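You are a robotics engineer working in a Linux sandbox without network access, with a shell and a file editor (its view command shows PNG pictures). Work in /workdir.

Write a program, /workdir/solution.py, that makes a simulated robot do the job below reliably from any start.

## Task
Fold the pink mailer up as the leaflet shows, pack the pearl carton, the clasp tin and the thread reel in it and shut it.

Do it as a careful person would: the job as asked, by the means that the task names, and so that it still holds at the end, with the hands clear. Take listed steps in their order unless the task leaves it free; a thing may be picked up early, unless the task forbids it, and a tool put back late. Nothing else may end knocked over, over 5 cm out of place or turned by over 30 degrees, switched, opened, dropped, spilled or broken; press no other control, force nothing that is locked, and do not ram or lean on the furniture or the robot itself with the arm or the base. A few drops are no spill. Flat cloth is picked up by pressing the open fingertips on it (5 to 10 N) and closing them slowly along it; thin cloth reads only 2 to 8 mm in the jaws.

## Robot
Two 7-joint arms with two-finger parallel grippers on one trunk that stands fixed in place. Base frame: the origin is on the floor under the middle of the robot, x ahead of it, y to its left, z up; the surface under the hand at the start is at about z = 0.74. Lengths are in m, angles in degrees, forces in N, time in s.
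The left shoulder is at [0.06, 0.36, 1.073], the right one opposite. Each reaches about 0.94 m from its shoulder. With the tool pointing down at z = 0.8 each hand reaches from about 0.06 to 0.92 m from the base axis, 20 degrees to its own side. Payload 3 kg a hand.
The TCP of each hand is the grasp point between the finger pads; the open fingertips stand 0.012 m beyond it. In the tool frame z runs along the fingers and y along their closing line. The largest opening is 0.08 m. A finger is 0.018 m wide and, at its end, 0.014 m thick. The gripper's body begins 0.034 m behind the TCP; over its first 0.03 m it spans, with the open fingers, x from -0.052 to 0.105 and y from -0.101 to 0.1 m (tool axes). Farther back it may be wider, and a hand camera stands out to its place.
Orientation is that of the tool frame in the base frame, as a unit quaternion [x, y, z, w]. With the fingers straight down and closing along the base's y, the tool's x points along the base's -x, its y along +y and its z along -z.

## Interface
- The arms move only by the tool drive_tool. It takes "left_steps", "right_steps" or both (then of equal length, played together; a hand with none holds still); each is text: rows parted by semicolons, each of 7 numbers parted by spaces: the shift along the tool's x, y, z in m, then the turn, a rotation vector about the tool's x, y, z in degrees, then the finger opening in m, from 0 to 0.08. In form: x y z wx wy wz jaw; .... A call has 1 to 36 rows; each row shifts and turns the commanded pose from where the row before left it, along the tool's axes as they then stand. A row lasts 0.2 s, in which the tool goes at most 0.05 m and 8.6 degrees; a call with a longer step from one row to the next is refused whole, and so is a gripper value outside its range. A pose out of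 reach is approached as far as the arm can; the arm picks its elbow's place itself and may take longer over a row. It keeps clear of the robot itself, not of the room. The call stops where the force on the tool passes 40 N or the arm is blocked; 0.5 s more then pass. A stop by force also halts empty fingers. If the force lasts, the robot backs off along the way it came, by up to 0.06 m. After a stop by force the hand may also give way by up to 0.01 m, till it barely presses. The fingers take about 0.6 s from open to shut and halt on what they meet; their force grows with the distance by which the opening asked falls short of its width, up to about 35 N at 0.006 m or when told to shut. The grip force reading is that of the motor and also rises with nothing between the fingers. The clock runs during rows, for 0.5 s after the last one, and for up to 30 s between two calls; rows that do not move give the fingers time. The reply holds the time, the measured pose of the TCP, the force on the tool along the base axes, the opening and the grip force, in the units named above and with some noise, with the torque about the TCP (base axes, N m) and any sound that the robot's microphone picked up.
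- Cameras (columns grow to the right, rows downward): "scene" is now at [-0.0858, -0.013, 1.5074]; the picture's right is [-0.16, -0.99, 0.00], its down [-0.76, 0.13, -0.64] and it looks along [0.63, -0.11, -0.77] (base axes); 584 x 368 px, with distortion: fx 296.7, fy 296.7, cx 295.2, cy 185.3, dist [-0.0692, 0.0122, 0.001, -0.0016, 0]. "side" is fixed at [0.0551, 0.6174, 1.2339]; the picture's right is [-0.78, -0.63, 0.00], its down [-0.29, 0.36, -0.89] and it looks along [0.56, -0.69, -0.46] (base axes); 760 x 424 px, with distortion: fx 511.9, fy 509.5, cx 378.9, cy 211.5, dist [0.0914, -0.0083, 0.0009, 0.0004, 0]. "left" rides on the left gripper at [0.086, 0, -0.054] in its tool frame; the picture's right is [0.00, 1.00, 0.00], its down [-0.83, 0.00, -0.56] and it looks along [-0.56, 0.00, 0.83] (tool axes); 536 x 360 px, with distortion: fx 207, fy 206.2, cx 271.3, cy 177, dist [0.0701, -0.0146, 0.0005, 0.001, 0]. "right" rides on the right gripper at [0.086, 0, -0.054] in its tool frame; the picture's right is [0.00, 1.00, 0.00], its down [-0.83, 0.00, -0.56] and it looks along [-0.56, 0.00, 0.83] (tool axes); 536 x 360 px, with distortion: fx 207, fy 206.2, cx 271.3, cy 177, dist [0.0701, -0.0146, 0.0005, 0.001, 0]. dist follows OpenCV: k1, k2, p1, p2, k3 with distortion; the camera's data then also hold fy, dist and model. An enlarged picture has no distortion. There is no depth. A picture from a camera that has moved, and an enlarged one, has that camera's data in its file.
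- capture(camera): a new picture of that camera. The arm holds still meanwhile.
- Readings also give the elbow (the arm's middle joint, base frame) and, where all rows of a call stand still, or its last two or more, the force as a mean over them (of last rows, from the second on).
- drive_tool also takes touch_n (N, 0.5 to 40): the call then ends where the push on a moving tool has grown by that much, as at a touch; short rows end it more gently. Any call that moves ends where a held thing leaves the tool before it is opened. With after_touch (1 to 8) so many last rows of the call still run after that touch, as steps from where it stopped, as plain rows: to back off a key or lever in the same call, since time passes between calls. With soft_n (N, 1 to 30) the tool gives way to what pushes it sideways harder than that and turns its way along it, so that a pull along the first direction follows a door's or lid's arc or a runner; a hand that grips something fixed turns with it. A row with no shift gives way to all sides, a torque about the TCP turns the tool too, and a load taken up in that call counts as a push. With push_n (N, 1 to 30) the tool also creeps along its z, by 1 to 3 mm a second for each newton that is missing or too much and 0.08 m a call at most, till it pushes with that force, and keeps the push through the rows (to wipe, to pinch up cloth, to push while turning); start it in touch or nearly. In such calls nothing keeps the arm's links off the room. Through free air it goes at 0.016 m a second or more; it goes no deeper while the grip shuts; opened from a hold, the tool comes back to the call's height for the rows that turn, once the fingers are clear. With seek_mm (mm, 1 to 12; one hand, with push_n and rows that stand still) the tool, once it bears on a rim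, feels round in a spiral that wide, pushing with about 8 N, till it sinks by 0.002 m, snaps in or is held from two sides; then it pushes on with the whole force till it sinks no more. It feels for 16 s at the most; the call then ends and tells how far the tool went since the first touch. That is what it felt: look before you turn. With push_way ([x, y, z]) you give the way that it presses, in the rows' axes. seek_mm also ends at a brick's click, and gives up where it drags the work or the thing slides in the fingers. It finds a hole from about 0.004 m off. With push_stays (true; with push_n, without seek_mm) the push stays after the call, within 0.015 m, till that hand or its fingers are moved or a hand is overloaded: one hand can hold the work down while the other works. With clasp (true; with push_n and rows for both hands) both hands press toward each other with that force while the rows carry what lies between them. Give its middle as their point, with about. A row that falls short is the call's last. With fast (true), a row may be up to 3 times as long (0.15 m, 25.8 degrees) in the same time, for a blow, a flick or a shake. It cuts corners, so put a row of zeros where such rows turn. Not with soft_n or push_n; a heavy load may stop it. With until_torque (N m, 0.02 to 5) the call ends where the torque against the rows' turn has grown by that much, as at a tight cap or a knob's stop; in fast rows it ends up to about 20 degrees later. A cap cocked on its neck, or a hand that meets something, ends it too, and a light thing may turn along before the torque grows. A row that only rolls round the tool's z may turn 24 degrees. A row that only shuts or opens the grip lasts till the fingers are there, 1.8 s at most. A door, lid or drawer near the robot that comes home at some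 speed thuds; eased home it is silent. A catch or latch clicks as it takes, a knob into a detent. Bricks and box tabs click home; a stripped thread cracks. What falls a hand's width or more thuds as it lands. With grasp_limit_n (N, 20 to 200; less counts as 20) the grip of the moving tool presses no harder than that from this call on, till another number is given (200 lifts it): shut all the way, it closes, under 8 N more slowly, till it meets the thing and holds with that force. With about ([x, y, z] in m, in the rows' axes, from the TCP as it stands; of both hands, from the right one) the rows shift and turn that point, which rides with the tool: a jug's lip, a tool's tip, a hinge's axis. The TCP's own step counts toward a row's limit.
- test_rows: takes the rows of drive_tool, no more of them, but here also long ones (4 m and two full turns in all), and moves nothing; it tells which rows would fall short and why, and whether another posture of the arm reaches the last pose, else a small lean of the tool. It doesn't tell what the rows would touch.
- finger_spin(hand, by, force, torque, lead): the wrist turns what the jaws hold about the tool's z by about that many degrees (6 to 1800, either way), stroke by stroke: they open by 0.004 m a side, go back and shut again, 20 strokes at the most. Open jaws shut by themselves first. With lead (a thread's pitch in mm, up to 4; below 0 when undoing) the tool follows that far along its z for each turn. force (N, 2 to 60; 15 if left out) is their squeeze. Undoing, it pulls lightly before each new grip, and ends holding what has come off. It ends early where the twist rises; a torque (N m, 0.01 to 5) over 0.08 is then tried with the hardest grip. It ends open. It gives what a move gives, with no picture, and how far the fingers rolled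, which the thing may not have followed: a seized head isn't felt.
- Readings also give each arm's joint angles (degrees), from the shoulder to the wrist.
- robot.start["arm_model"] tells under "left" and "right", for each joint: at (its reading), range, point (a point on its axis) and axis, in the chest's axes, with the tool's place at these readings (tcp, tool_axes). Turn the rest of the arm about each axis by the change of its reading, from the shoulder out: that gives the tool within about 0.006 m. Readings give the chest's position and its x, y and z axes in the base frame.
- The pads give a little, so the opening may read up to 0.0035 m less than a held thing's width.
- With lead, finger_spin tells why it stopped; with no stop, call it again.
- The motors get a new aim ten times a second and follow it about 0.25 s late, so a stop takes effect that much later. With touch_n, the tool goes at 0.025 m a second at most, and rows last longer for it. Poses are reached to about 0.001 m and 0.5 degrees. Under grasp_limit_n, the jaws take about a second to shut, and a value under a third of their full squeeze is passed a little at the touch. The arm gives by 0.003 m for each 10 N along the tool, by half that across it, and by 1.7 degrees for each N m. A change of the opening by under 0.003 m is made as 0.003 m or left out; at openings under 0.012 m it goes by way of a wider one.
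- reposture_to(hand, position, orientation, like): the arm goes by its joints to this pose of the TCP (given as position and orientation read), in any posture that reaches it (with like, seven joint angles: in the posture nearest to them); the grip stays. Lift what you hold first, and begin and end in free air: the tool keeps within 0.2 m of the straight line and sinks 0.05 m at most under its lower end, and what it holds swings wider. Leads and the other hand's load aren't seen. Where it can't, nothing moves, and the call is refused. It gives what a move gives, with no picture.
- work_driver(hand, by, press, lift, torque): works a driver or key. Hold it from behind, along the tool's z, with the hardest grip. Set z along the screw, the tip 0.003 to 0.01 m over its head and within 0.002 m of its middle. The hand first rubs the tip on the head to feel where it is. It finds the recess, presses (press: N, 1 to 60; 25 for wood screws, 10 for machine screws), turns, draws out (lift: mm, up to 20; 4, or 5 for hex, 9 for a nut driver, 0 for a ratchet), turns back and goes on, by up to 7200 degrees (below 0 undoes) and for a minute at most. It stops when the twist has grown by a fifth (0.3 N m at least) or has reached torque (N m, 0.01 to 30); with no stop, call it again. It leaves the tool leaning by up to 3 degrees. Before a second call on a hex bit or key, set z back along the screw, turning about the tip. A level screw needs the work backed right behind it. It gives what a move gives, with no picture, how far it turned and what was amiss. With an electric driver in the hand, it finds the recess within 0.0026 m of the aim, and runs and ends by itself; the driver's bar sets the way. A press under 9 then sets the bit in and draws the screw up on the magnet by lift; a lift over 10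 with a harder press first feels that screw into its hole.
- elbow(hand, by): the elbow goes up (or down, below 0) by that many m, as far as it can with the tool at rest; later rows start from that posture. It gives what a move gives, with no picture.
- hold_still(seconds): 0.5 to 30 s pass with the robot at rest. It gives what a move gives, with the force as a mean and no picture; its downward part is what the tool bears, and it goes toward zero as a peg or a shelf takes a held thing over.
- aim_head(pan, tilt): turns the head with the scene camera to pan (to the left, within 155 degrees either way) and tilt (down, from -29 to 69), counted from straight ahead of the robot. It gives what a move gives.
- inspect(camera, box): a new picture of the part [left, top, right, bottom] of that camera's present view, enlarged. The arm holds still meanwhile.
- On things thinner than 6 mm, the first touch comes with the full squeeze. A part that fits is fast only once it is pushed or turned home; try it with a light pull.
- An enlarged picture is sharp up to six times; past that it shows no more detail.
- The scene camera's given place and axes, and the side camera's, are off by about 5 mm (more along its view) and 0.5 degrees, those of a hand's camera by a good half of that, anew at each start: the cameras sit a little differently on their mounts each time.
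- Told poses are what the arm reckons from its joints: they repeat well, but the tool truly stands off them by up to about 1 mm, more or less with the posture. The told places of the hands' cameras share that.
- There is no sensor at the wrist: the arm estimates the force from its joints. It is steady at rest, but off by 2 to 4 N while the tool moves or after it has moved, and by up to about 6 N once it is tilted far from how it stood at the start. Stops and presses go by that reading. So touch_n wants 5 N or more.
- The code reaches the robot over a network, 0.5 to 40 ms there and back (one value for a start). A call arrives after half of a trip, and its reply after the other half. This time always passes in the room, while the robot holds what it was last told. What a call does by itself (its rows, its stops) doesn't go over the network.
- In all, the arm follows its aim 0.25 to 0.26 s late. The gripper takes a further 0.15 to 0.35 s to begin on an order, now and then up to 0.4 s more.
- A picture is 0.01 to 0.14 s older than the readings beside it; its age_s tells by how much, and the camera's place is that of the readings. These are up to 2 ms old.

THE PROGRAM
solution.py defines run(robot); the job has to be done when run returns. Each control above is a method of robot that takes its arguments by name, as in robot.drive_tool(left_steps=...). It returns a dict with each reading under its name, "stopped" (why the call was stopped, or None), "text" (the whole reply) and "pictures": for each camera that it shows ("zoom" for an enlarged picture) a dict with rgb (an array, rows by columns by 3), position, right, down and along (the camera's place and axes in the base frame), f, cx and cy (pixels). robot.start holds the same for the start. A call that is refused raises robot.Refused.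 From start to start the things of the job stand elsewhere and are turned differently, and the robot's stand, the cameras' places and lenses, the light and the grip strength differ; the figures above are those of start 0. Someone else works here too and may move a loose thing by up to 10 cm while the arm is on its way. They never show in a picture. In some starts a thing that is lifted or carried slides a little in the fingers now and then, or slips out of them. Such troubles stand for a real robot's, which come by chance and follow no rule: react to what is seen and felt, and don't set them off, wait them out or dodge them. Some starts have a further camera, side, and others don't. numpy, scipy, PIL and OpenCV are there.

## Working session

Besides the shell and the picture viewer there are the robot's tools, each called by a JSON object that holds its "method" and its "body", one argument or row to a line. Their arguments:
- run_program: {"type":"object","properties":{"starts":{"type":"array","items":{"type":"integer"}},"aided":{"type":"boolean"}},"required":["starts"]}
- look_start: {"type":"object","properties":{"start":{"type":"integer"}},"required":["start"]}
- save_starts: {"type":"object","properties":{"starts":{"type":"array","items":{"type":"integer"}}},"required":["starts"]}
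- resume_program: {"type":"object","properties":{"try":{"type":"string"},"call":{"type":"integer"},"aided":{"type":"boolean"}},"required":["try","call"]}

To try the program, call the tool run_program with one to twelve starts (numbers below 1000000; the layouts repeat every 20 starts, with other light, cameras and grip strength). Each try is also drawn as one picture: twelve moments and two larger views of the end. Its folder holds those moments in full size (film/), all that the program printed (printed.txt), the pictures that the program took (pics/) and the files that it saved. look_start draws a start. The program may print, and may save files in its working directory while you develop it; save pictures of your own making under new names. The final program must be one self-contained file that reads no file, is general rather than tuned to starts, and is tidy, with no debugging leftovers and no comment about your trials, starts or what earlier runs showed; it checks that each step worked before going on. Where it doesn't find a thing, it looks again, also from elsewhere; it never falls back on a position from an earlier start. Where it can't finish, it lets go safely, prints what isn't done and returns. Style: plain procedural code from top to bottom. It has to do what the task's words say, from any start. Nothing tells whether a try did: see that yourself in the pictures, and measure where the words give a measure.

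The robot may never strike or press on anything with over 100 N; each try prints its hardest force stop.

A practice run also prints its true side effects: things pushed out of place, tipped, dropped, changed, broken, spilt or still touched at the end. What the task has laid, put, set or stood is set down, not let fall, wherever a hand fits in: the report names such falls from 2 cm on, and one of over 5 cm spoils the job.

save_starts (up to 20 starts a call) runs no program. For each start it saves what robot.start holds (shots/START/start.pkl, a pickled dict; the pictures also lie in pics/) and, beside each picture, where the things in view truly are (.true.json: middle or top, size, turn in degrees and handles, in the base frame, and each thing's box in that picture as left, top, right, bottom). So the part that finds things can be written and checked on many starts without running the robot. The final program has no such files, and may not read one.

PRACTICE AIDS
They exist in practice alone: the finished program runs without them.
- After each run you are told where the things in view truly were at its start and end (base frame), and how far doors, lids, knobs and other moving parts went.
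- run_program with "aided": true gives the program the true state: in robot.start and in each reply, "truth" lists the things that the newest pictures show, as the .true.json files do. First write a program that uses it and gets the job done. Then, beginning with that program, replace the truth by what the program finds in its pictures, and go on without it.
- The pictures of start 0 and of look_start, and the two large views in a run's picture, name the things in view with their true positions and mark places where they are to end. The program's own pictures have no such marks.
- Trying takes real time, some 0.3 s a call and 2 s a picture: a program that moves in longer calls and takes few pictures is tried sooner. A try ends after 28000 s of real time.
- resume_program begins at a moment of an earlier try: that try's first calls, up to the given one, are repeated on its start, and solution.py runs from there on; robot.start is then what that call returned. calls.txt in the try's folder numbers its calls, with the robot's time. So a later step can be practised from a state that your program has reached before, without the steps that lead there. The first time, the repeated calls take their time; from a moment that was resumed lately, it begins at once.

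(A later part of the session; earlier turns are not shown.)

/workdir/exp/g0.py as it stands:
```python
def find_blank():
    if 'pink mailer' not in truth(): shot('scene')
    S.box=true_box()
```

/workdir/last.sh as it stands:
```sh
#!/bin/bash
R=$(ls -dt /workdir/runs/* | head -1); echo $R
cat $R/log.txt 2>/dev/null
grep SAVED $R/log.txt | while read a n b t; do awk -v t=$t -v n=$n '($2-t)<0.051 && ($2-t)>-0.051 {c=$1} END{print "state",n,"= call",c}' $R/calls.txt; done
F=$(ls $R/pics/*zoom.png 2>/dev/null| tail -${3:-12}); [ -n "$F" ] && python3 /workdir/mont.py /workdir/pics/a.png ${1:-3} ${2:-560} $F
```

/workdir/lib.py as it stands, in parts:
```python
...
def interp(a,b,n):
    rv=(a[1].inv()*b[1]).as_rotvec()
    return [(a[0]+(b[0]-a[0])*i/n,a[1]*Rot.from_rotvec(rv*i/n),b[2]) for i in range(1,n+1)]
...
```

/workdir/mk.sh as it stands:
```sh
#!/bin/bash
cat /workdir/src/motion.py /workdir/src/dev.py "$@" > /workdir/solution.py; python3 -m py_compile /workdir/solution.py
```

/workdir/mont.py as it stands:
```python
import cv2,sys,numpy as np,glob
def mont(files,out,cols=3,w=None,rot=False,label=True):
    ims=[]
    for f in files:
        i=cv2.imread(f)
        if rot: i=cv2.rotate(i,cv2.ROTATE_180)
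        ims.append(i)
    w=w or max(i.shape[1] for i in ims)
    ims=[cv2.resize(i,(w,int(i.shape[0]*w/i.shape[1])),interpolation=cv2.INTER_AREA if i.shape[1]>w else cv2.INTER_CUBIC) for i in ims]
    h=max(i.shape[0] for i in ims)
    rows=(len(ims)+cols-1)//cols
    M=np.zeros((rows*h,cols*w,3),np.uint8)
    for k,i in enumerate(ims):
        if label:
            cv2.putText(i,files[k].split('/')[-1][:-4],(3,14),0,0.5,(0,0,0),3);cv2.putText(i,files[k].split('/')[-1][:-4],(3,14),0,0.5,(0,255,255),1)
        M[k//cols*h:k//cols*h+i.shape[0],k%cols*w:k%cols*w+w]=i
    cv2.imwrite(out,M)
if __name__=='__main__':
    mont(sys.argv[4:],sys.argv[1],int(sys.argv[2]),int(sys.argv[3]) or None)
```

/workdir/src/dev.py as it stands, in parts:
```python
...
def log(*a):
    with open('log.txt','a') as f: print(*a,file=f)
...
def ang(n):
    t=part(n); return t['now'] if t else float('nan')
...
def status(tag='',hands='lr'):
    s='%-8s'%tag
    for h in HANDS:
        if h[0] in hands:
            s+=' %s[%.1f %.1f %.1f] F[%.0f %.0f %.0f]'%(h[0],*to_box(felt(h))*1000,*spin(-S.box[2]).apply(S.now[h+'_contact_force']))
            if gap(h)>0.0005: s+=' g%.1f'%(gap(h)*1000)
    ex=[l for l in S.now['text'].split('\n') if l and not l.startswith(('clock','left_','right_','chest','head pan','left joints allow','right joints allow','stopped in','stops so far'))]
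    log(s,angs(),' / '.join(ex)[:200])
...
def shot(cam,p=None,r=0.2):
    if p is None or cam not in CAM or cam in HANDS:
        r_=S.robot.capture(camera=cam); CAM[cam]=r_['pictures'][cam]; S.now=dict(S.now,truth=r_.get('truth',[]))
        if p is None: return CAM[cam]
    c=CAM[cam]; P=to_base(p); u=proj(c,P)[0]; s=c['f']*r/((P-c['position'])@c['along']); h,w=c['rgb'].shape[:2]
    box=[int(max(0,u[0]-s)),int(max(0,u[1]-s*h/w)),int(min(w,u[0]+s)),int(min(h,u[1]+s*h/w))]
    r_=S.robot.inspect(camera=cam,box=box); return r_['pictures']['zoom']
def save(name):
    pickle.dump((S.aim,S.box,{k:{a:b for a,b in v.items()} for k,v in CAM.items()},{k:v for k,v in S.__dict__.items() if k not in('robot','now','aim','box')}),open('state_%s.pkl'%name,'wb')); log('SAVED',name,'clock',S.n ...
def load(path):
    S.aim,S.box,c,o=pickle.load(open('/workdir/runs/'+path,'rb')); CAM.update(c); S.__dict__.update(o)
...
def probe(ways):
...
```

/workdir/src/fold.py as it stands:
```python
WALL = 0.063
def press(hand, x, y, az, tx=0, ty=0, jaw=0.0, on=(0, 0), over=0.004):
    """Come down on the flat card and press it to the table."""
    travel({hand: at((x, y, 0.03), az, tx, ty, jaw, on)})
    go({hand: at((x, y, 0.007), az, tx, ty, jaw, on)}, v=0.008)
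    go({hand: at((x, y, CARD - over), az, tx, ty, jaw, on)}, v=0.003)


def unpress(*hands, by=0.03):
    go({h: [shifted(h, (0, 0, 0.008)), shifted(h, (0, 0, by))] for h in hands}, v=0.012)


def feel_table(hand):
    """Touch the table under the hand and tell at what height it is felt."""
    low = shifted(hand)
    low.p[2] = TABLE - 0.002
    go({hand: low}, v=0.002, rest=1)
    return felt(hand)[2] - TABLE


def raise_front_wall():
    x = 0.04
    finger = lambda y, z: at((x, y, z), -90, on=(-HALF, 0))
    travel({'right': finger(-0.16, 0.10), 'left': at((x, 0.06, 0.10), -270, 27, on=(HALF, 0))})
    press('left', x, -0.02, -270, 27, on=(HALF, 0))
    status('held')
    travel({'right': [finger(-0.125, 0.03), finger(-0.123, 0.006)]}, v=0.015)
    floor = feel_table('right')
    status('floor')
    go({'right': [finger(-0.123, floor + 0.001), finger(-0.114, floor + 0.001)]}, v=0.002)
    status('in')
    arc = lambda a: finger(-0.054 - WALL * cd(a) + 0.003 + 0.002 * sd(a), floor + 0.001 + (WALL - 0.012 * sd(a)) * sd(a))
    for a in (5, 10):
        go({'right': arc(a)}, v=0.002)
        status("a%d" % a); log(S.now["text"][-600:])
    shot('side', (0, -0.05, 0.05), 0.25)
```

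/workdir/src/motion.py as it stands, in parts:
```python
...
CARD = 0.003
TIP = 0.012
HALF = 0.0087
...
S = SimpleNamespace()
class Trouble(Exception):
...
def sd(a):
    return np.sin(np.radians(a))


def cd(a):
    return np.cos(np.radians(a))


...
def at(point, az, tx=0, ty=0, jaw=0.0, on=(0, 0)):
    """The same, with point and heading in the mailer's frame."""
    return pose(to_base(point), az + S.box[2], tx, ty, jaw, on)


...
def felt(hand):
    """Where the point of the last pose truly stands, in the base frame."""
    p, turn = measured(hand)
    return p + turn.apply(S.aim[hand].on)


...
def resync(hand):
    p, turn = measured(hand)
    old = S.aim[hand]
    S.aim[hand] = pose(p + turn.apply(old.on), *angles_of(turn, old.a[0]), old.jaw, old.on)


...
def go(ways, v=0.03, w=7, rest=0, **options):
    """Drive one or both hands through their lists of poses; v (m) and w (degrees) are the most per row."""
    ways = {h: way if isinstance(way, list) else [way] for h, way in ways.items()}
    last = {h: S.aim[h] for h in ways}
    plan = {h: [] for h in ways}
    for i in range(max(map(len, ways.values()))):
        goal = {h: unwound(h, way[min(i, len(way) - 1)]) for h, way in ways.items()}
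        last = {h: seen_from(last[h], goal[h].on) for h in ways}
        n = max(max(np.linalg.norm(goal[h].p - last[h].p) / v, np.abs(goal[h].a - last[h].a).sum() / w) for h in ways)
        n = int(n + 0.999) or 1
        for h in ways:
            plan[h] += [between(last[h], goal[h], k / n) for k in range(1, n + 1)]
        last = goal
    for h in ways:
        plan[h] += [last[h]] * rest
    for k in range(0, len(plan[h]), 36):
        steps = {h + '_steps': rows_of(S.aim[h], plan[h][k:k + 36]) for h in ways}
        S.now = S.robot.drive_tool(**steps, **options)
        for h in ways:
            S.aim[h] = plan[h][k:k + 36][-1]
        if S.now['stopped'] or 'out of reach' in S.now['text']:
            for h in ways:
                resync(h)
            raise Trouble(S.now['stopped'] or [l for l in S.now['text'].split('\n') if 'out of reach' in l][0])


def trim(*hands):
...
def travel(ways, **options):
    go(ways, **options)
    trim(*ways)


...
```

{"method": "resume_program", "body": {
  "try": "030_start0",
  "call": 20,
  "aided": true
}}

```text
start 0: the program ran to its end; ended at 34 s after 8 calls; force stops 0; side effects: none; picture: runs/032_start0/film.png
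truly, at the start (base frame, m): pink mailer middle [0.509, 0.07, 0.741], turned -86.0 degrees; pearl carton middle [0.628, -0.228, 0.759], turned -80.0 degrees; pink mailer inside top [0.513, 0.07, 0.743], turned -86.0 degrees; clasp tin middle [0.549, -0.242, 0.758], turned -84.0 degrees; thread reel middle [0.469, -0.242, 0.758], turned -84.0 degrees; beige project board middle [0.549, -0.237, 0.745], turned -84.0 degrees; pink mailer right inner wall middle [0.522, -0.119, 0.741], turned to 0.0 degrees (shut 90.0, open 0.0); pink mailer back wall middle [0.595, 0.075, 0.741], turned to -0.0 degrees (shut 90.0, open 0.0); pink mailer left back ear middle [0.586, 0.184, 0.741], turned to 0.0 degrees (shut 90.0, open 0.0); pink mailer right wall top middle [0.52, -0.085, 0.741], turned to 0.0 degrees (shut 90.0, open 0.0); pink mailer left lid wing middle [0.672, 0.181, 0.741], turned to 0.0 degrees (shut 90.0, open 0.0); pink mailer left outer wall middle [0.501, 0.189, 0.741], turned to -0.0 degrees (shut 90.0, open 0.0); pink mailer lid middle [0.678, 0.081, 0.741], turned to -0.0 degrees (shut 90.0, open 0.0); teal t-shirt middle [0.706, -0.462, 0.776], its own corners (two of the hem, then the upper outer ends) [[0.71, -0.541, 0.745], [0.702, -0.469, 0.745], [0.804, -0.412, 0.745], [0.629, -0.516, 0.745]], the middle of its top edge [0.729, -0.378, 0.749], 20% lying open; pink mailer left wall top middle [0.499, 0.224, 0.741], turned to 0.0 degrees (shut 90.0, open 0.0); pink mailer right front ear middle [0.433, -0.045, 0.741], turned to -0.0 degrees (shut 90.0, open 0.0)
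truly, at the end (base frame, m): pink mailer middle [0.499, 0.195, 0.742], turned -1.0 degrees; pearl carton middle [0.628, -0.228, 0.759], turned -80.0 degrees; pink mailer inside top [0.499, 0.199, 0.743], turned -1.0 degrees; clasp tin middle [0.549, -0.242, 0.758], turned -84.0 degrees; thread reel middle [0.469, -0.242, 0.758], turned -84.0 degrees; pink mailer front wall middle [0.498, 0.11, 0.742], turned to 0.0 degrees (shut 90.0, open 0.0); pink mailer lid middle [0.501, 0.365, 0.742], turned to -0.0 degrees (shut 90.0, open 0.0); pink mailer tuck flap middle [0.502, 0.445, 0.742], turned to 0.0 degrees (shut 90.0, open 0.0); pink mailer left lid wing middle [0.401, 0.366, 0.742], turned to 0.1 degrees (shut 90.0, open 0.0); pink mailer left front ear middle [0.389, 0.112, 0.742], turned to 0.1 degrees (shut 90.0, open 0.0); pink mailer back wall middle [0.5, 0.281, 0.742], turned to -0.0 degrees (shut 90.0, open 0.0); pink mailer right lid wing middle [0.601, 0.364, 0.742], turned to 0.1 degrees (shut 90.0, open 0.0); pink mailer right front ear middle [0.606, 0.11, 0.742], turned to 0.0 degrees (shut 90.0, open 0.0); pink mailer left outer wall middle [0.379, 0.197, 0.742], turned to 0.0 degrees (shut 90.0, open 0.0); pink mailer right outer wall middle [0.619, 0.194, 0.742], turned to 0.0 degrees (shut 90.0, open 0.0); pink mailer left back ear middle [0.391, 0.281, 0.742], turned to 0.1 degrees (shut 90.0, open 0.0)
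truly, parts that move: pink mailer right inner wall turns from 90 (shut) to 0 (open) degrees: 0 at the start, 0 to 0 on the way, 0 at the end; pink mailer back wall turns from 90 (shut) to 0 (open) degrees: -0 at the start, -0 to -0 on the way, -0 at the end; pink mailer left back ear turns from 90 (shut) to 0 (open) degrees: 0 at the start, 0 to 0.1 on the way, 0.1 at the end; pink mailer right wall top turns from 90 (shut) to 0 (open) degrees: 0 at the start, 0 to 0 on the way, 0 at the end; pink mailer left lid wing turns from 90 (shut) to 0 (open) degrees: 0 at the start, 0 to 0.1 on the way, 0.1 at the end; pink mailer left outer wall turns from 90 (shut) to 0 (open) degrees: -0 at the start, -0 to -0 on the way, 0 at the end; pink mailer lid turns from 90 (shut) to 0 (open) degrees: -0 at the start, -0 to -0 on the way, -0 at the end; pink mailer left wall top turns from 90 (shut) to 0 (open) degrees: 0 at the start, 0 to 0 on the way, 0 at the end
```

```bash
cd /workdir && ./last.sh 2 700 | cut -c1-300
```

```text
/workdir/runs/032_start0
0.04 27/0 right short: row 3 (row 3: meets the other arm; 0.088 m and 0.0d; another posture of the arm reaches the last pose)
0.04 27,15/0,15 right short: row 3 (row 3: meets the other arm; 0.06 m and 0.0d; another posture of the arm reaches the last pose)
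0.04 27,-15/0,-15 right short: row 3 (row 3: meets the other arm; 0.06 m and 0.0d; another posture of the arm reaches the last pose)
0.04 27/25 every row is in reach
-0.04 27/0 right short: row 3 (row 3: meets the other arm; 0.096 m and 0.0d; another posture of the arm reaches the last pose)
-0.04 27,15/0,15 right short: row 3 (row 3: meets the other arm; 0.049 m and 0.0d; another posture of the arm reaches the last pose)
-0.04 27,-15/0,-15 right short: row 3 (row 3: meets the other arm; 0.043 m and 0.0d; another posture of the arm reaches the last pose)
-0.04 27/25 every row is in reach
```

```bash
cd /workdir && python3 - <<'E'
s=open('src/motion.py').read()
s=s.replace("""        if S.now['stopped'] or 'out of reach' in S.now['text']:
            for h in ways:
                resync(h)
            raise Trouble(S.now['stopped'] or [l for l in S.now['text'].split('\\n') if 'out of reach' in l][0])
""","""        short = [line for line in S.now['text'].split('\\n') if 'out of reach' in line]
        short += ['the %s hand fell short' % h for h in ways if np.linalg.norm(felt(h) - S.aim[h].p) > 0.011]
        if S.now['stopped'] or short:
            for h in ways:
                resync(h)
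            raise Trouble(S.now['stopped'] or short[0])
""")
open('src/motion.py','w').write(s)
s=open('src/fold.py').read()
s=s[:s.index('def raise_front_wall')]+'''def outer_face(r, angle):
    """How far out from its crease and how high a point of a raised panel's outer face stands."""
    return r * cd(angle) + CARD / 2 * sd(angle), r * sd(angle) + CARD / 2 * (1 - cd(angle))


def raise_front_wall():
    x = 0.035
    finger = lambda out, z, lean=0, up=0: at((x, -0.054 - out, z), -90, lean, on=(-HALF, 0, TIP - up))
    holder = dict(az=90, tx=27, jaw=0.06, on=(HALF, 0))
    travel({'right': finger(0.1, 0.08), 'left': at((x, 0.03, 0.08), **holder)})
    press('left', x, 0.015, over=0.005, **holder)
    status('held')
    travel({'right': [finger(WALL + 0.008, 0.03), finger(WALL + 0.006, 0.006)]}, v=0.015)
    floor = feel_table('right')
    status('floor')
    go({'right': [finger(WALL + 0.006, floor + 0.001), finger(WALL - 0.003, floor + 0.001)]}, v=0.002)
    status('in')

    def arc(angle):
        if angle > 60:
            return finger(*outer_face(0.05, angle), 30)
        out, z = outer_face(WALL, angle)
        lead = np.interp(angle, (0, 25, 45), (0.003, 0.005, 0.001))
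        return finger(out - lead, z + floor + 0.001, np.interp(angle, (10, 50), (0, 30)), np.interp(angle, (10, 60), (0, 0.013)))
    for a in (5, 10, 20, 30, 45):
        go({'right': arc(a)}, v=0.002)
        status('a%d' % a)
    go({'right': [arc(a) for a in range(50, 131, 10)]}, v=0.006)
    status('over'); shot('side', (0, -0.05, 0.05), 0.25)
    go({'right': [arc(a) for a in range(120, 60, -10)] + [finger(0.05, 0.06, 20), finger(0.05, 0.1)]}, v=0.012)
    unpress('left', by=0.08)
    status('done')
'''
open('src/fold.py','w').write(s)
E
cat > exp/g1.py <<'E'
def job():
    load('030_start0/state_placed.pkl')
    raise_front_wall(); save('front')
E
./mk.sh src/place.py src/fold.py exp/g0.py exp/g1.py
```

```text
(no output)
```

{"method": "resume_program", "body": {
  "try": "030_start0",
  "call": 20,
  "aided": true
}}

```text
start 0: the program ran to its end; ended at 60 s after 16 calls; force stops 0; side effects: none; picture: runs/033_start0/film.png
truly, at the start (base frame, m): pink mailer middle [0.509, 0.07, 0.741], turned -86.0 degrees; pearl carton middle [0.628, -0.228, 0.759], turned -80.0 degrees; pink mailer inside top [0.513, 0.07, 0.743], turned -86.0 degrees; clasp tin middle [0.549, -0.242, 0.758], turned -84.0 degrees; thread reel middle [0.469, -0.242, 0.758], turned -84.0 degrees; beige project board middle [0.549, -0.237, 0.745], turned -84.0 degrees; pink mailer right inner wall middle [0.522, -0.119, 0.741], turned to 0.0 degrees (shut 90.0, open 0.0); pink mailer back wall middle [0.595, 0.075, 0.741], turned to -0.0 degrees (shut 90.0, open 0.0); pink mailer left back ear middle [0.586, 0.184, 0.741], turned to 0.0 degrees (shut 90.0, open 0.0); pink mailer right wall top middle [0.52, -0.085, 0.741], turned to 0.0 degrees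 (shut 90.0, open 0.0); pink mailer left lid wing middle [0.672, 0.181, 0.741], turned to 0.0 degrees (shut 90.0, open 0.0); pink mailer left outer wall middle [0.501, 0.189, 0.741], turned to -0.0 degrees (shut 90.0, open 0.0); pink mailer lid middle [0.678, 0.081, 0.741], turned to -0.0 degrees (shut 90.0, open 0.0); teal t-shirt middle [0.706, -0.462, 0.776], its own corners (two of the hem, then the upper outer ends) [[0.71, -0.541, 0.745], [0.702, -0.469, 0.745], [0.804, -0.412, 0.745], [0.629, -0.516, 0.745]], the middle of its top edge [0.729, -0.378, 0.749], 20% lying open; pink mailer left wall top middle [0.499, 0.224, 0.741], turned to 0.0 degrees (shut 90.0, open 0.0); pink mailer right front ear middle [0.433, -0.045, 0.741], turned to -0.0 degrees (shut 90.0, open 0.0)
truly, at the end (base frame, m): pink mailer middle [0.499, 0.196, 0.742], turned -1.0 degrees; pearl carton middle [0.628, -0.228, 0.759], turned -80.0 degrees; pink mailer inside top [0.499, 0.2, 0.743], turned -1.0 degrees; clasp tin middle [0.549, -0.242, 0.758], turned -84.0 degrees; thread reel middle [0.469, -0.242, 0.758], turned -84.0 degrees; pink mailer front wall middle [0.498, 0.111, 0.742], turned to 1.3 degrees (shut 90.0, open 0.0); pink mailer back wall middle [0.5, 0.282, 0.742], turned to -0.0 degrees (shut 90.0, open 0.0); pink mailer right outer wall middle [0.619, 0.195, 0.742], turned to 0.0 degrees (shut 90.0, open 0.0); pink mailer right front ear middle [0.607, 0.111, 0.742], turned to 0.0 degrees (shut 90.0, open 0.0); pink mailer right back ear middle [0.609, 0.279, 0.742], turned to 0.1 degrees (shut 90.0, open 0.0); pink mailer right wall top middle [0.654, 0.194, 0.742], turned to -0.0 degrees (shut 90.0, open 0.0); pink mailer left outer wall middle [0.379, 0.197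, 0.742], turned to 0.0 degrees (shut 90.0, open 0.0); pink mailer right inner wall middle [0.688, 0.194, 0.742], turned to 0.0 degrees (shut 90.0, open 0.0); pink mailer left back ear middle [0.391, 0.281, 0.742], turned to 0.1 degrees (shut 90.0, open 0.0); pink mailer left front ear middle [0.389, 0.113, 0.742], turned to 0.1 degrees (shut 90.0, open 0.0); pink mailer lid middle [0.501, 0.366, 0.742], turned to 0.0 degrees (shut 90.0, open 0.0)
truly, parts that move: pink mailer right inner wall turns from 90 (shut) to 0 (open) degrees: 0 at the start, 0 to 0 on the way, 0 at the end; pink mailer back wall turns from 90 (shut) to 0 (open) degrees: -0 at the start, -0 to -0 on the way, -0 at the end; pink mailer left back ear turns from 90 (shut) to 0 (open) degrees: 0 at the start, 0 to 0.1 on the way, 0.1 at the end; pink mailer right wall top turns from 90 (shut) to 0 (open) degrees: 0 at the start, 0 to 0 on the way, -0 at the end; pink mailer left lid wing turns from 90 (shut) to 0 (open) degrees: 0 at the start, 0 to 0.1 on the way, 0.1 at the end; pink mailer left outer wall turns from 90 (shut) to 0 (open) degrees: -0 at the start, -0 to -0 on the way, 0 at the end; pink mailer lid turns from 90 (shut) to 0 (open) degrees: -0 at the start, -0 to -0 on the way, 0 at the end; pink mailer left wall top turns from 90 (shut) to 0 (open) degrees: 0 at the start, 0 to 0 on the way, 0 at the end
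```

```bash
cd /workdir && ./last.sh 2 700 | cut -c1-300
```

```text
/workdir/runs/033_start0
held     l[35.0 15.1 3.1] F[-3 3 12] g59.7 r[34.8 -153.8 80.1] F[-0 -0 1] M(0 0 1 y0 t0) 
floor    l[35.0 15.1 3.1] F[-3 4 11] g59.7 r[34.8 -122.8 -0.1] F[-2 -2 7] M(0 0 1 y0 t0) 
in       l[35.4 15.6 3.1] F[-4 3 12] g59.7 r[35.4 -116.1 0.7] F[-0 -4 1] M(-0 1 1 y0 t0) 
a5       l[35.5 15.6 3.2] F[-4 3 12] g59.7 r[34.8 -113.4 6.0] F[-0 1 1] M(-0 1 1 y0 t0) 
a10      l[35.5 15.6 3.2] F[-2 1 12] g59.7 r[34.5 -112.5 11.8] F[-0 1 0] M(-0 1 1 y0 t0) 
a20      l[35.5 15.6 3.2] F[-2 2 13] g59.7 r[35.1 -109.5 22.7] F[-1 1 0] M(-0 1 1 y0 t0) 
a30      l[35.5 15.6 3.2] F[-2 2 13] g59.7 r[34.8 -105.6 32.5] F[-0 1 1] M(-0 1 1 y0 t0) 
a45      l[35.5 15.6 3.2] F[-2 1 13] g59.7 r[35.1 -99.1 45.1] F[-2 -0 1] M(-0 1 1 y0 t0) 
over     l[35.5 15.7 3.2] F[-2 1 13] g59.7 r[34.8 -23.2 40.2] F[-1 1 -0] M(-0 1 1 y0 t0) 
done     l[34.1 15.9 77.3] F[0 4 -1] g59.7 r[35.0 -103.8 99.8] F[-1 0 1] M(-0 1 2 y0 t0) 
SAVED front clock 60.3
state front = call 36
```

```bash
cd /workdir && python3 - <<'E'
s=open('src/fold.py').read()
s=s[:s.index('def raise_front_wall')]+'''def pry_front_wall():
    """One pad lifts the wall's edge by friction, while the other finger keeps the base down."""
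    x, span = 0.035, 0.078

    def pad(out, z, lean=None):
        if lean is None:
            lean = np.degrees(np.arcsin((z - floor - 0.0045) / (span + 0.012)))
        return at((x, -0.054 - out, z), 180, 0, lean, span, (0, -span / 2))
    holder = dict(az=90, tx=14, ty=14, on=(HALF, 0.012))
    travel({'right': pad(0.075, 0.06, -3), 'left': at((x, 0.19, 0.06), **holder)})
    press('left', x, 0.19, over=0.006, **holder)
    travel({'right': pad(WALL + 0.005, 0.007, -3)}, v=0.012)
    floor = feel_table('right')
    status('floor')
    go({'right': [pad(WALL + 0.005, floor + 0.0012), pad(WALL - 0.0025, floor + 0.0012)]}, v=0.002)
    status('in')
    arc = lambda a: pad(WALL * cd(a) - 0.0025 - 0.004 * sd(a), floor + 0.0012 + (WALL - 0.004 * sd(a)) * sd(a))
    for a in (5, 10, 20, 30, 40, 50):
        go({'right': [arc(a - 5), arc(a)]}, v=0.003)
        status('a%d' % a)
    shot('side', (0, -0.05, 0.05), 0.25)
    go({'right': [pad(WALL + 0.012, 0.045), pad(WALL + 0.012, 0.08, 10)]}, v=0.012)
    unpress('left', by=0.08)
    status('pried')


'''+s[s.index('def raise_front_wall'):]
a=s.index("    travel({'right': [finger(WALL + 0.008, 0.03)")
b=s.index("    go({'right': [arc(a) for a in range(50, 131")
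s=s[:a]+'''    travel({'right': [finger(WALL + 0.012, 0.03), finger(WALL + 0.012, 0.008, 12)]}, v=0.015)

    def arc(angle):
        if angle > 60:
            return finger(*outer_face(0.05, angle), 30)
        out, z = outer_face(WALL, angle)
        return finger(out - 0.001, z, np.interp(angle, (15, 30), (12, 30)), np.interp(angle, (15, 60), (0.009, 0.013)))
    for a in (15, 22, 30, 45):
        go({'right': arc(a)}, v=0.004)
        status('a%d' % a)
'''+s[b:]
open('src/fold.py','w').write(s)
E
cat > exp/g1.py <<'E'
def job():
    load('030_start0/state_placed.pkl')
    pry_front_wall(); find_blank()
    raise_front_wall(); save('front')
E
./mk.sh src/place.py src/fold.py exp/g0.py exp/g1.py
```

```text
(no output)
```

{"method": "resume_program", "body": {
  "try": "030_start0",
  "call": 20,
  "aided": true
}}

```text
start 0: the program ran to its end; ended at 54 s after 15 calls; force stops 0; side effects: mailer lid is still touched; picture: runs/034_start0/film.png
truly, at the start (base frame, m): pink mailer middle [0.509, 0.07, 0.741], turned -86.0 degrees; pearl carton middle [0.628, -0.228, 0.759], turned -80.0 degrees; pink mailer inside top [0.513, 0.07, 0.743], turned -86.0 degrees; clasp tin middle [0.549, -0.242, 0.758], turned -84.0 degrees; thread reel middle [0.469, -0.242, 0.758], turned -84.0 degrees; beige project board middle [0.549, -0.237, 0.745], turned -84.0 degrees; pink mailer right inner wall middle [0.522, -0.119, 0.741], turned to 0.0 degrees (shut 90.0, open 0.0); pink mailer back wall middle [0.595, 0.075, 0.741], turned to -0.0 degrees (shut 90.0, open 0.0); pink mailer left back ear middle [0.586, 0.184, 0.741], turned to 0.0 degrees (shut 90.0, open 0.0); pink mailer right wall top middle [0.52, -0.085, 0.741], turned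 to 0.0 degrees (shut 90.0, open 0.0); pink mailer left lid wing middle [0.672, 0.181, 0.741], turned to 0.0 degrees (shut 90.0, open 0.0); pink mailer left outer wall middle [0.501, 0.189, 0.741], turned to -0.0 degrees (shut 90.0, open 0.0); pink mailer lid middle [0.678, 0.081, 0.741], turned to -0.0 degrees (shut 90.0, open 0.0); teal t-shirt middle [0.706, -0.462, 0.776], its own corners (two of the hem, then the upper outer ends) [[0.71, -0.541, 0.745], [0.702, -0.469, 0.745], [0.804, -0.412, 0.745], [0.629, -0.516, 0.745]], the middle of its top edge [0.729, -0.378, 0.749], 20% lying open; pink mailer left wall top middle [0.499, 0.224, 0.741], turned to 0.0 degrees (shut 90.0, open 0.0); pink mailer right front ear middle [0.433, -0.045, 0.741], turned to -0.0 degrees (shut 90.0, open 0.0)
truly, at the end (base frame, m): pink mailer middle [0.5, 0.196, 0.742], turned -1.0 degrees; pearl carton middle [0.628, -0.228, 0.759], turned -80.0 degrees; pink mailer inside top [0.5, 0.2, 0.743], turned -1.0 degrees; clasp tin middle [0.549, -0.242, 0.758], turned -84.0 degrees; thread reel middle [0.469, -0.242, 0.758], turned -84.0 degrees; pink mailer lid middle [0.502, 0.365, 0.741], turned to 0.0 degrees (shut 90.0, open 0.0); pink mailer front wall middle [0.498, 0.111, 0.742], turned to 0.0 degrees (shut 90.0, open 0.0); pink mailer tuck flap middle [0.503, 0.446, 0.742], turned to 0.0 degrees (shut 90.0, open 0.0); pink mailer right lid wing middle [0.602, 0.364, 0.742], turned to 0.1 degrees (shut 90.0, open 0.0); pink mailer right front ear middle [0.607, 0.11, 0.742], turned to 0.0 degrees (shut 90.0, open 0.0); pink mailer back wall middle [0.501, 0.282, 0.741], turned to -0.0 degrees (shut 90.0, open 0.0); pink mailer right outer wall middle [0.62, 0.194, 0.742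], turned to 0.0 degrees (shut 90.0, open 0.0); pink mailer left lid wing middle [0.402, 0.367, 0.742], turned to 0.1 degrees (shut 90.0, open 0.0); pink mailer right back ear middle [0.61, 0.278, 0.742], turned to 0.1 degrees (shut 90.0, open 0.0); pink mailer right wall top middle [0.655, 0.194, 0.742], turned to -0.0 degrees (shut 90.0, open 0.0); pink mailer left front ear middle [0.39, 0.113, 0.742], turned to 0.1 degrees (shut 90.0, open 0.0)
truly, parts that move: pink mailer right inner wall turns from 90 (shut) to 0 (open) degrees: 0 at the start, 0 to 0 on the way, 0 at the end; pink mailer back wall turns from 90 (shut) to 0 (open) degrees: -0 at the start, -0 to -0 on the way, -0 at the end; pink mailer left back ear turns from 90 (shut) to 0 (open) degrees: 0 at the start, 0 to 0.1 on the way, 0.1 at the end; pink mailer right wall top turns from 90 (shut) to 0 (open) degrees: 0 at the start, 0 to 0 on the way, -0 at the end; pink mailer left lid wing turns from 90 (shut) to 0 (open) degrees: 0 at the start, 0 to 0.1 on the way, 0.1 at the end; pink mailer left outer wall turns from 90 (shut) to 0 (open) degrees: -0 at the start, -0 to -0 on the way, 0 at the end; pink mailer lid turns from 90 (shut) to 0 (open) degrees: -0 at the start, -0 to -0 on the way, 0 at the end; pink mailer left wall top turns from 90 (shut) to 0 (open) degrees: 0 at the start, 0 to 0 on the way, 0 at the end
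```

```bash
cd /workdir && ./last.sh 2 700 | cut -c1-300
```

```text
/workdir/runs/034_start0
floor    l[35.7 190.2 0.8] F[-5 2 11] r[35.6 -121.8 0.5] F[-2 -1 6] g77.5 M(0 0 2 y0 t0) 
in       l[36.1 190.6 0.8] F[-4 3 10] r[35.9 -116.1 2.3] F[-0 -3 2] g78.1 M(1 1 2 y0 t0) 
a5       l[36.3 190.8 1.1] F[-3 3 10] r[35.4 -113.4 7.3] F[0 -0 0] g77.5 M(1 1 2 y0 t0) 
a10      l[36.3 190.8 1.2] F[-3 3 10] r[35.3 -112.5 12.6] F[1 -0 0] g77.5 M(1 1 2 y0 t0) 
a20      l[36.3 190.8 1.2] F[-3 2 11] r[35.8 -108.7 22.6] F[-0 0 1] g77.5 M(1 1 2 y0 t0) 
a30      l[36.4 190.8 1.2] F[-4 3 11] r[35.3 -104.5 31.9] F[-1 -1 1] g77.5 M(1 1 2 y0 t0) 
a40      l[36.4 190.8 1.2] F[-3 3 10] r[35.8 -97.1 40.3] F[-0 -1 2] g77.5 M(1 1 2 y0 t0) 
TROUBLE the right hand fell short ['job:359', 'pry_front_wall:324']
abort    l[36.4 190.8 1.1] F[-3 3 10] r[35.4 -97.3 40.5] F[-0 -0 2] g77.5 M(1 1 2 y0 t0) 
```

```bash
cd /workdir && cat >> src/dev.py <<'E'
_go=go
def go(ways,*a,**k):
    try: _go(ways,*a,**k)
    except Trouble as e:
        if 'fell short' in str(e) or 'out of reach' in str(e):
            log('PROBE',probe({h:(w[-1] if isinstance(w,list) else w) for h,w in ways.items()}),*[np.round(S.now[h+'_joint angles']) for h in ways])
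        raise
E
python3 - <<'E'
s=open('/workdir/src/fold.py').read()
s=s.replace("floor + 0.0012","floor - 0.0002").replace("floor - 0.0045","floor - 0.0035").replace("0.06, -3)","0.06, -2.5)").replace("0.007, -3)","0.007, -2.5)")
s=s.replace("holder = dict(az=90, tx=14, ty=14, on=(HALF, 0.012))","holder = dict(az=90, tx=10, jaw=0.06, on=(HALF, 0))").replace("press('left', x, 0.19, over=0.006","press('left', x, 0.2, over=0.006").replace("at((x, 0.19, 0.06)","at((x, 0.2, 0.06)")
open('/workdir/src/fold.py','w').write(s)
E
./mk.sh src/place.py src/fold.py exp/g0.py exp/g1.py
```

```text
(no output)
```

{"method": "resume_program", "body": {
  "try": "030_start0",
  "call": 20,
  "aided": true
}}

```text
start 0: the program ran to its end; ended at 53 s after 16 calls; force stops 0; side effects: mailer is still touched; mailer lid is still touched; mailer right dust is still touched; picture: runs/035_start0/film.png
truly, at the start (base frame, m): pink mailer middle [0.509, 0.07, 0.741], turned -86.0 degrees; pearl carton middle [0.628, -0.228, 0.759], turned -80.0 degrees; pink mailer inside top [0.513, 0.07, 0.743], turned -86.0 degrees; clasp tin middle [0.549, -0.242, 0.758], turned -84.0 degrees; thread reel middle [0.469, -0.242, 0.758], turned -84.0 degrees; beige project board middle [0.549, -0.237, 0.745], turned -84.0 degrees; pink mailer right inner wall middle [0.522, -0.119, 0.741], turned to 0.0 degrees (shut 90.0, open 0.0); pink mailer back wall middle [0.595, 0.075, 0.741], turned to -0.0 degrees (shut 90.0, open 0.0); pink mailer left back ear middle [0.586, 0.184, 0.741], turned to 0.0 degrees (shut 90.0, open 0.0); pink mailer right wall top middle [0.52, -0.085, 0.741], turned to 0.0 degrees (shut 90.0, open 0.0); pink mailer left lid wing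 middle [0.672, 0.181, 0.741], turned to 0.0 degrees (shut 90.0, open 0.0); pink mailer left outer wall middle [0.501, 0.189, 0.741], turned to -0.0 degrees (shut 90.0, open 0.0); pink mailer lid middle [0.678, 0.081, 0.741], turned to -0.0 degrees (shut 90.0, open 0.0); teal t-shirt middle [0.706, -0.462, 0.776], its own corners (two of the hem, then the upper outer ends) [[0.71, -0.541, 0.745], [0.702, -0.469, 0.745], [0.804, -0.412, 0.745], [0.629, -0.516, 0.745]], the middle of its top edge [0.729, -0.378, 0.749], 20% lying open; pink mailer left wall top middle [0.499, 0.224, 0.741], turned to 0.0 degrees (shut 90.0, open 0.0); pink mailer right front ear middle [0.433, -0.045, 0.741], turned to -0.0 degrees (shut 90.0, open 0.0)
truly, at the end (base frame, m): pink mailer middle [0.499, 0.196, 0.742], turned -1.0 degrees; pearl carton middle [0.628, -0.228, 0.759], turned -80.0 degrees; pink mailer inside top [0.499, 0.2, 0.743], turned -1.0 degrees; clasp tin middle [0.549, -0.242, 0.758], turned -84.0 degrees; thread reel middle [0.469, -0.242, 0.758], turned -84.0 degrees; pink mailer lid middle [0.501, 0.365, 0.741], turned to -0.0 degrees (shut 90.0, open 0.0); pink mailer front wall middle [0.498, 0.111, 0.742], turned to 0.0 degrees (shut 90.0, open 0.0); pink mailer tuck flap middle [0.502, 0.446, 0.741], turned to 0.0 degrees (shut 90.0, open 0.0); pink mailer right lid wing middle [0.602, 0.364, 0.742], turned to 0.1 degrees (shut 90.0, open 0.0); pink mailer right front ear middle [0.607, 0.111, 0.742], turned to 0.0 degrees (shut 90.0, open 0.0); pink mailer right outer wall middle [0.619, 0.194, 0.742], turned to 0.0 degrees (shut 90.0, open 0.0); pink mailer back wall middle [0.5, 0.282, 0.741], turned to -0.0 degrees (shut 90.0, open 0.0); pink mailer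 right back ear middle [0.609, 0.279, 0.742], turned to 0.1 degrees (shut 90.0, open 0.0); pink mailer right wall top middle [0.654, 0.194, 0.742], turned to -0.0 degrees (shut 90.0, open 0.0); pink mailer left lid wing middle [0.401, 0.367, 0.742], turned to 0.1 degrees (shut 90.0, open 0.0); pink mailer left front ear middle [0.39, 0.113, 0.742], turned to 0.1 degrees (shut 90.0, open 0.0)
truly, parts that move: pink mailer right inner wall turns from 90 (shut) to 0 (open) degrees: 0 at the start, 0 to 0 on the way, 0 at the end; pink mailer back wall turns from 90 (shut) to 0 (open) degrees: -0 at the start, -0 to 1.2 on the way, -0 at the end; pink mailer left back ear turns from 90 (shut) to 0 (open) degrees: 0 at the start, 0 to 0.1 on the way, 0.1 at the end; pink mailer right wall top turns from 90 (shut) to 0 (open) degrees: 0 at the start, 0 to 0 on the way, -0 at the end; pink mailer left lid wing turns from 90 (shut) to 0 (open) degrees: 0 at the start, 0 to 0.1 on the way, 0.1 at the end; pink mailer left outer wall turns from 90 (shut) to 0 (open) degrees: -0 at the start, -0 to -0 on the way, 0 at the end; pink mailer lid turns from 90 (shut) to 0 (open) degrees: -0 at the start, -0 to 0.1 on the way, -0 at the end; pink mailer left wall top turns from 90 (shut) to 0 (open) degrees: 0 at the start, 0 to 0 on the way, 0 at the end
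```

```bash
cd /workdir && ./last.sh 2 700 | cut -c1-300
```

```text
/workdir/runs/035_start0
floor    l[35.4 200.2 2.8] F[-3 1 14] g59.9 r[35.3 -122.7 0.5] F[-1 -2 6] g78.5 M(0 0 2 y0 t0) 
in       l[35.5 200.2 2.8] F[-3 1 13] g59.9 r[34.8 -116.0 0.4] F[0 -3 1] g78.8 M(0 0 2 y0 t0) 
a5       l[35.5 200.7 2.8] F[-4 3 12] g59.9 r[35.2 -115.5 5.8] F[1 -4 0] g78.8 FW=3 M(-0 1 2 y0 t1) 
a10      l[35.7 200.8 2.9] F[-4 5 12] g59.9 r[35.5 -114.7 11.8] F[-1 -7 2] g78.7 FW=7 M(-0 1 3 y0 t1) 
a20      l[35.7 200.8 2.9] F[-3 4 13] g59.9 r[35.4 -109.9 21.1] F[-0 0 1] g78.5 M(-0 1 2 y0 t0) 
a30      l[35.7 200.8 2.9] F[-3 4 12] g59.9 r[35.3 -104.6 31.0] F[-1 -1 1] g78.5 M(-0 1 2 y0 t0) 
a40      l[35.7 200.8 2.9] F[-3 4 12] g59.9 r[34.7 -98.3 39.0] F[-0 -1 1] g78.5 M(-0 1 2 y0 t0) 
PROBE right short: row 1 (row 1: meets the other arm; 0.009 m and 5.0d; no clear posture reaches the last pose from here; it does with the tool turned by [15.0, 0.0, 0.0]d about the base axes) [ 67.  62. -26.  70.   9.  69.  48.]
TROUBLE the right hand fell short ['job:366', 'pry_front_wall:331', 'go:236']
abort    l[35.7 200.8 2.9] F[-3 4 12] g59.9 r[34.6 -98.2 38.9] F[-0 -0 1] g78.5 M(-0 1 2 y0 t0) 
```

```bash
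cd /workdir && cat > exp/g2.py <<'E'
def job():
    load('030_start0/state_placed.pkl')
    x=0.035
    holder = dict(az=90, tx=27, jaw=0.06, on=(HALF, 0))
    finger = lambda out, z: at((x, -0.054 - out, z), -90, 0, on=(-HALF, 0))
    for l0,l1,v,over in ((0.003,0.003,0.01,0.006),(0.0045,0.003,0.01,0.008),(0.0045,0.003,0.004,0.008),(0.006,0.003,0.01,0.01)):
        find_blank()
        travel({'right': finger(0.08, 0.03), 'left': at((x, 0.015, 0.03), **holder)})
        press('left', x, 0.015, over=over, **holder)
        travel({'right': finger(WALL + 0.005, 0.006)}, v=0.012)
        floor = feel_table('right')
        go({'right': [finger(WALL + 0.005, floor), finger(WALL - l0, floor)]}, v=0.003); status('in')
        arc = lambda a: finger(WALL * cd(a) - (l0 + l1 * sd(a))*cd(a), floor + (WALL - l0 - l1*sd(a)) * sd(a))
        go({'right':[arc(a) for a in (4,10,18)]},v=v); status('a18'); log(ang('front wall'))
        go({'right':[arc(a) for a in (10,4,1)]},v=v); go({'right':finger(WALL+0.01,0.002)},v=0.005); log('rest',ang('front wall'))
        go({'right':finger(WALL+0.01,0.03)}); unpress('left')
E
./mk.sh src/place.py src/fold.py exp/g0.py exp/g2.py
```

```text
(no output)
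```

{"method": "resume_program", "body": {
  "try": "030_start0",
  "call": 20,
  "aided": true
}}

```text
start 0: the program ran to its end; ended at 85 s after 45 calls; force stops 1, the hardest at 40 N; side effects: mailer is still touched; picture: runs/036_start0/film.png
truly, at the start (base frame, m): pink mailer middle [0.509, 0.07, 0.741], turned -86.0 degrees; pearl carton middle [0.628, -0.228, 0.759], turned -80.0 degrees; pink mailer inside top [0.513, 0.07, 0.743], turned -86.0 degrees; clasp tin middle [0.549, -0.242, 0.758], turned -84.0 degrees; thread reel middle [0.469, -0.242, 0.758], turned -84.0 degrees; beige project board middle [0.549, -0.237, 0.745], turned -84.0 degrees; pink mailer right inner wall middle [0.522, -0.119, 0.741], turned to 0.0 degrees (shut 90.0, open 0.0); pink mailer back wall middle [0.595, 0.075, 0.741], turned to -0.0 degrees (shut 90.0, open 0.0); pink mailer left back ear middle [0.586, 0.184, 0.741], turned to 0.0 degrees (shut 90.0, open 0.0); pink mailer right wall top middle [0.52, -0.085, 0.741], turned to 0.0 degrees (shut 90.0, open 0.0); pink mailer left lid wing middle [0.672, 0.181, 0.741], turned to 0.0 degrees (shut 90.0, open 0.0); pink mailer left outer wall middle [0.501, 0.189, 0.741], turned to -0.0 degrees (shut 90.0, open 0.0); pink mailer lid middle [0.678, 0.081, 0.741], turned to -0.0 degrees (shut 90.0, open 0.0); teal t-shirt middle [0.706, -0.462, 0.776], its own corners (two of the hem, then the upper outer ends) [[0.71, -0.541, 0.745], [0.702, -0.469, 0.745], [0.804, -0.412, 0.745], [0.629, -0.516, 0.745]], the middle of its top edge [0.729, -0.378, 0.749], 20% lying open; pink mailer left wall top middle [0.499, 0.224, 0.741], turned to 0.0 degrees (shut 90.0, open 0.0); pink mailer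 right front ear middle [0.433, -0.045, 0.741], turned to -0.0 degrees (shut 90.0, open 0.0)
truly, at the end (base frame, m): pink mailer middle [0.502, 0.202, 0.741], turned -1.0 degrees; pearl carton middle [0.628, -0.228, 0.759], turned -80.0 degrees; pink mailer inside top [0.502, 0.206, 0.743], turned -1.0 degrees; clasp tin middle [0.549, -0.242, 0.758], turned -84.0 degrees; thread reel middle [0.469, -0.242, 0.758], turned -84.0 degrees; pink mailer front wall middle [0.501, 0.116, 0.741], turned to -0.0 degrees (shut 90.0, open 0.0); pink mailer back wall middle [0.502, 0.287, 0.741], turned to -0.0 degrees (shut 90.0, open 0.0); pink mailer right front ear middle [0.61, 0.116, 0.742], turned to 0.0 degrees (shut 90.0, open 0.0); pink mailer right outer wall middle [0.622, 0.2, 0.742], turned to 0.0 degrees (shut 90.0, open 0.0); pink mailer right back ear middle [0.611, 0.285, 0.742], turned to 0.0 degrees (shut 90.0, open 0.0); pink mailer right wall top middle [0.656, 0.2, 0.742], turned to -0.0 degrees (shut 90.0, open 0.0); pink mailer left front ear middle [0.392, 0.118, 0.742], turned to 0.1 degrees (shut 90.0, open 0.0); pink mailer left outer wall middle [0.382, 0.203, 0.742], turned to 0.0 degrees (shut 90.0, open 0.0); pink mailer right inner wall middle [0.691, 0.2, 0.742], turned to 0.0 degrees (shut 90.0, open 0.0); pink mailer left back ear middle [0.394, 0.287, 0.742], turned to 0.1 degrees (shut 90.0, open 0.0); pink mailer lid middle [0.503, 0.371, 0.742], turned to 0.0 degrees (shut 90.0, open 0.0)
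truly, parts that move: pink mailer right inner wall turns from 90 (shut) to 0 (open) degrees: 0 at the start, 0 to 0 on the way, 0 at the end; pink mailer back wall turns from 90 (shut) to 0 (open) degrees: -0 at the start, -0 to -0 on the way, -0 at the end; pink mailer left back ear turns from 90 (shut) to 0 (open) degrees: 0 at the start, 0 to 0.1 on the way, 0.1 at the end; pink mailer right wall top turns from 90 (shut) to 0 (open) degrees: 0 at the start, 0 to 0 on the way, -0 at the end; pink mailer left lid wing turns from 90 (shut) to 0 (open) degrees: 0 at the start, 0 to 0.1 on the way, 0.1 at the end; pink mailer left outer wall turns from 90 (shut) to 0 (open) degrees: -0 at the start, -0 to -0 on the way, 0 at the end; pink mailer lid turns from 90 (shut) to 0 (open) degrees: -0 at the start, -0 to -0 on the way, 0 at the end; pink mailer left wall top turns from 90 (shut) to 0 (open) degrees: 0 at the start, 0 to 0 on the way, 0 at the end
```

```bash
cd /workdir && ./last.sh 2 700 | cut -c1-300
```

```text
/workdir/runs/036_start0
in       l[36.0 15.8 3.0] F[-4 4 12] g59.7 r[35.6 -115.8 -0.1] F[-0 -5 0] M(-0 1 1 y0 t0) 
a18      l[36.0 16.4 3.0] F[-3 4 11] g59.9 r[35.0 -110.2 17.9] F[-1 0 1] M(-0 2 1 y0 t0) 
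1.3
rest 0.0
in       l[36.0 16.2 2.9] F[-5 4 20] g59.7 r[35.7 -115.7 -0.2] F[1 -7 1] M(1 1 1 y0 t0) 
a18      l[36.0 16.3 2.9] F[-5 4 20] g59.7 r[35.0 -108.1 17.9] F[-1 1 0] M(1 1 1 y0 t0) 
1.0
rest 0.0
in       l[35.9 15.4 3.0] F[-5 5 19] g59.7 r[35.2 -115.9 -0.1] F[-1 -9 4] M(-0 1 1 y0 t0) 
a18      l[35.9 15.5 2.9] F[-6 5 20] g59.9 r[34.6 -108.2 17.5] F[0 1 0] M(1 1 1 y0 t0) 
1.0
rest -0.0
TROUBLE stopped in row 5 (left hand): the force on the tool passed its limit at 40 N (the readings are from after the stop); the commanded pose is now the measured one ['job:375', 'go:236']
abort    l[36.6 16.9 3.1] F[-4 3 5] g59.9 r[35.9 -114.4 -0.0] F[-1 1 1] M(2 3 1 y0 t0) 
```

```bash
cd /workdir && cat > exp/g2.py <<'E'
def job():
    load('030_start0/state_placed.pkl')
    x=0.035
    holder = dict(az=90, tx=27, jaw=0.06, on=(HALF, 0))
    finger = lambda out, z, lean=0: at((x, -0.054 - out, z), -90, lean, on=(-HALF, 0))
    find_blank()
    travel({'right': finger(0.08, 0.03), 'left': at((x, 0.015, 0.03), **holder)})
    press('left', x, 0.015, over=0.0065, **holder)
    travel({'right': finger(WALL + 0.005, 0.006)}, v=0.012)
    floor = feel_table('right')
    for h in (0.002,0.003,0.005):
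        go({'right': [finger(WALL + 0.003, floor), finger(WALL - 0.003, floor)]}, v=0.003); a0=ang('front wall')
        go({'right': finger(WALL - 0.003, floor+h)}, v=0.003); a1=ang('front wall'); status('up')
        go({'right': finger(WALL + 0.003, floor+h)}, v=0.002); a2=ang('front wall')
        go({'right': finger(WALL + 0.003, floor)}, v=0.002,rest=5); log(h,a0,a1,a2,ang('front wall'))
    go({'right': finger(WALL - 0.003, floor)}, v=0.003); status('in')
    def arc(z):
        a=np.degrees(np.arcsin(z/WALL)); lean=min(30,np.degrees(np.arcsin(min(1,z/0.0174))))
        return finger(WALL*cd(a)-0.003-0.15*z,floor+z,lean)
    for z in (0.003,0.006,0.009,0.015,0.025,0.035):
        go({'right':arc(z)},v=0.003,w=5); status('z%d'%(z*1000),'r')
E
./mk.sh src/place.py src/fold.py exp/g0.py exp/g2.py
```

```text
(no output)
```

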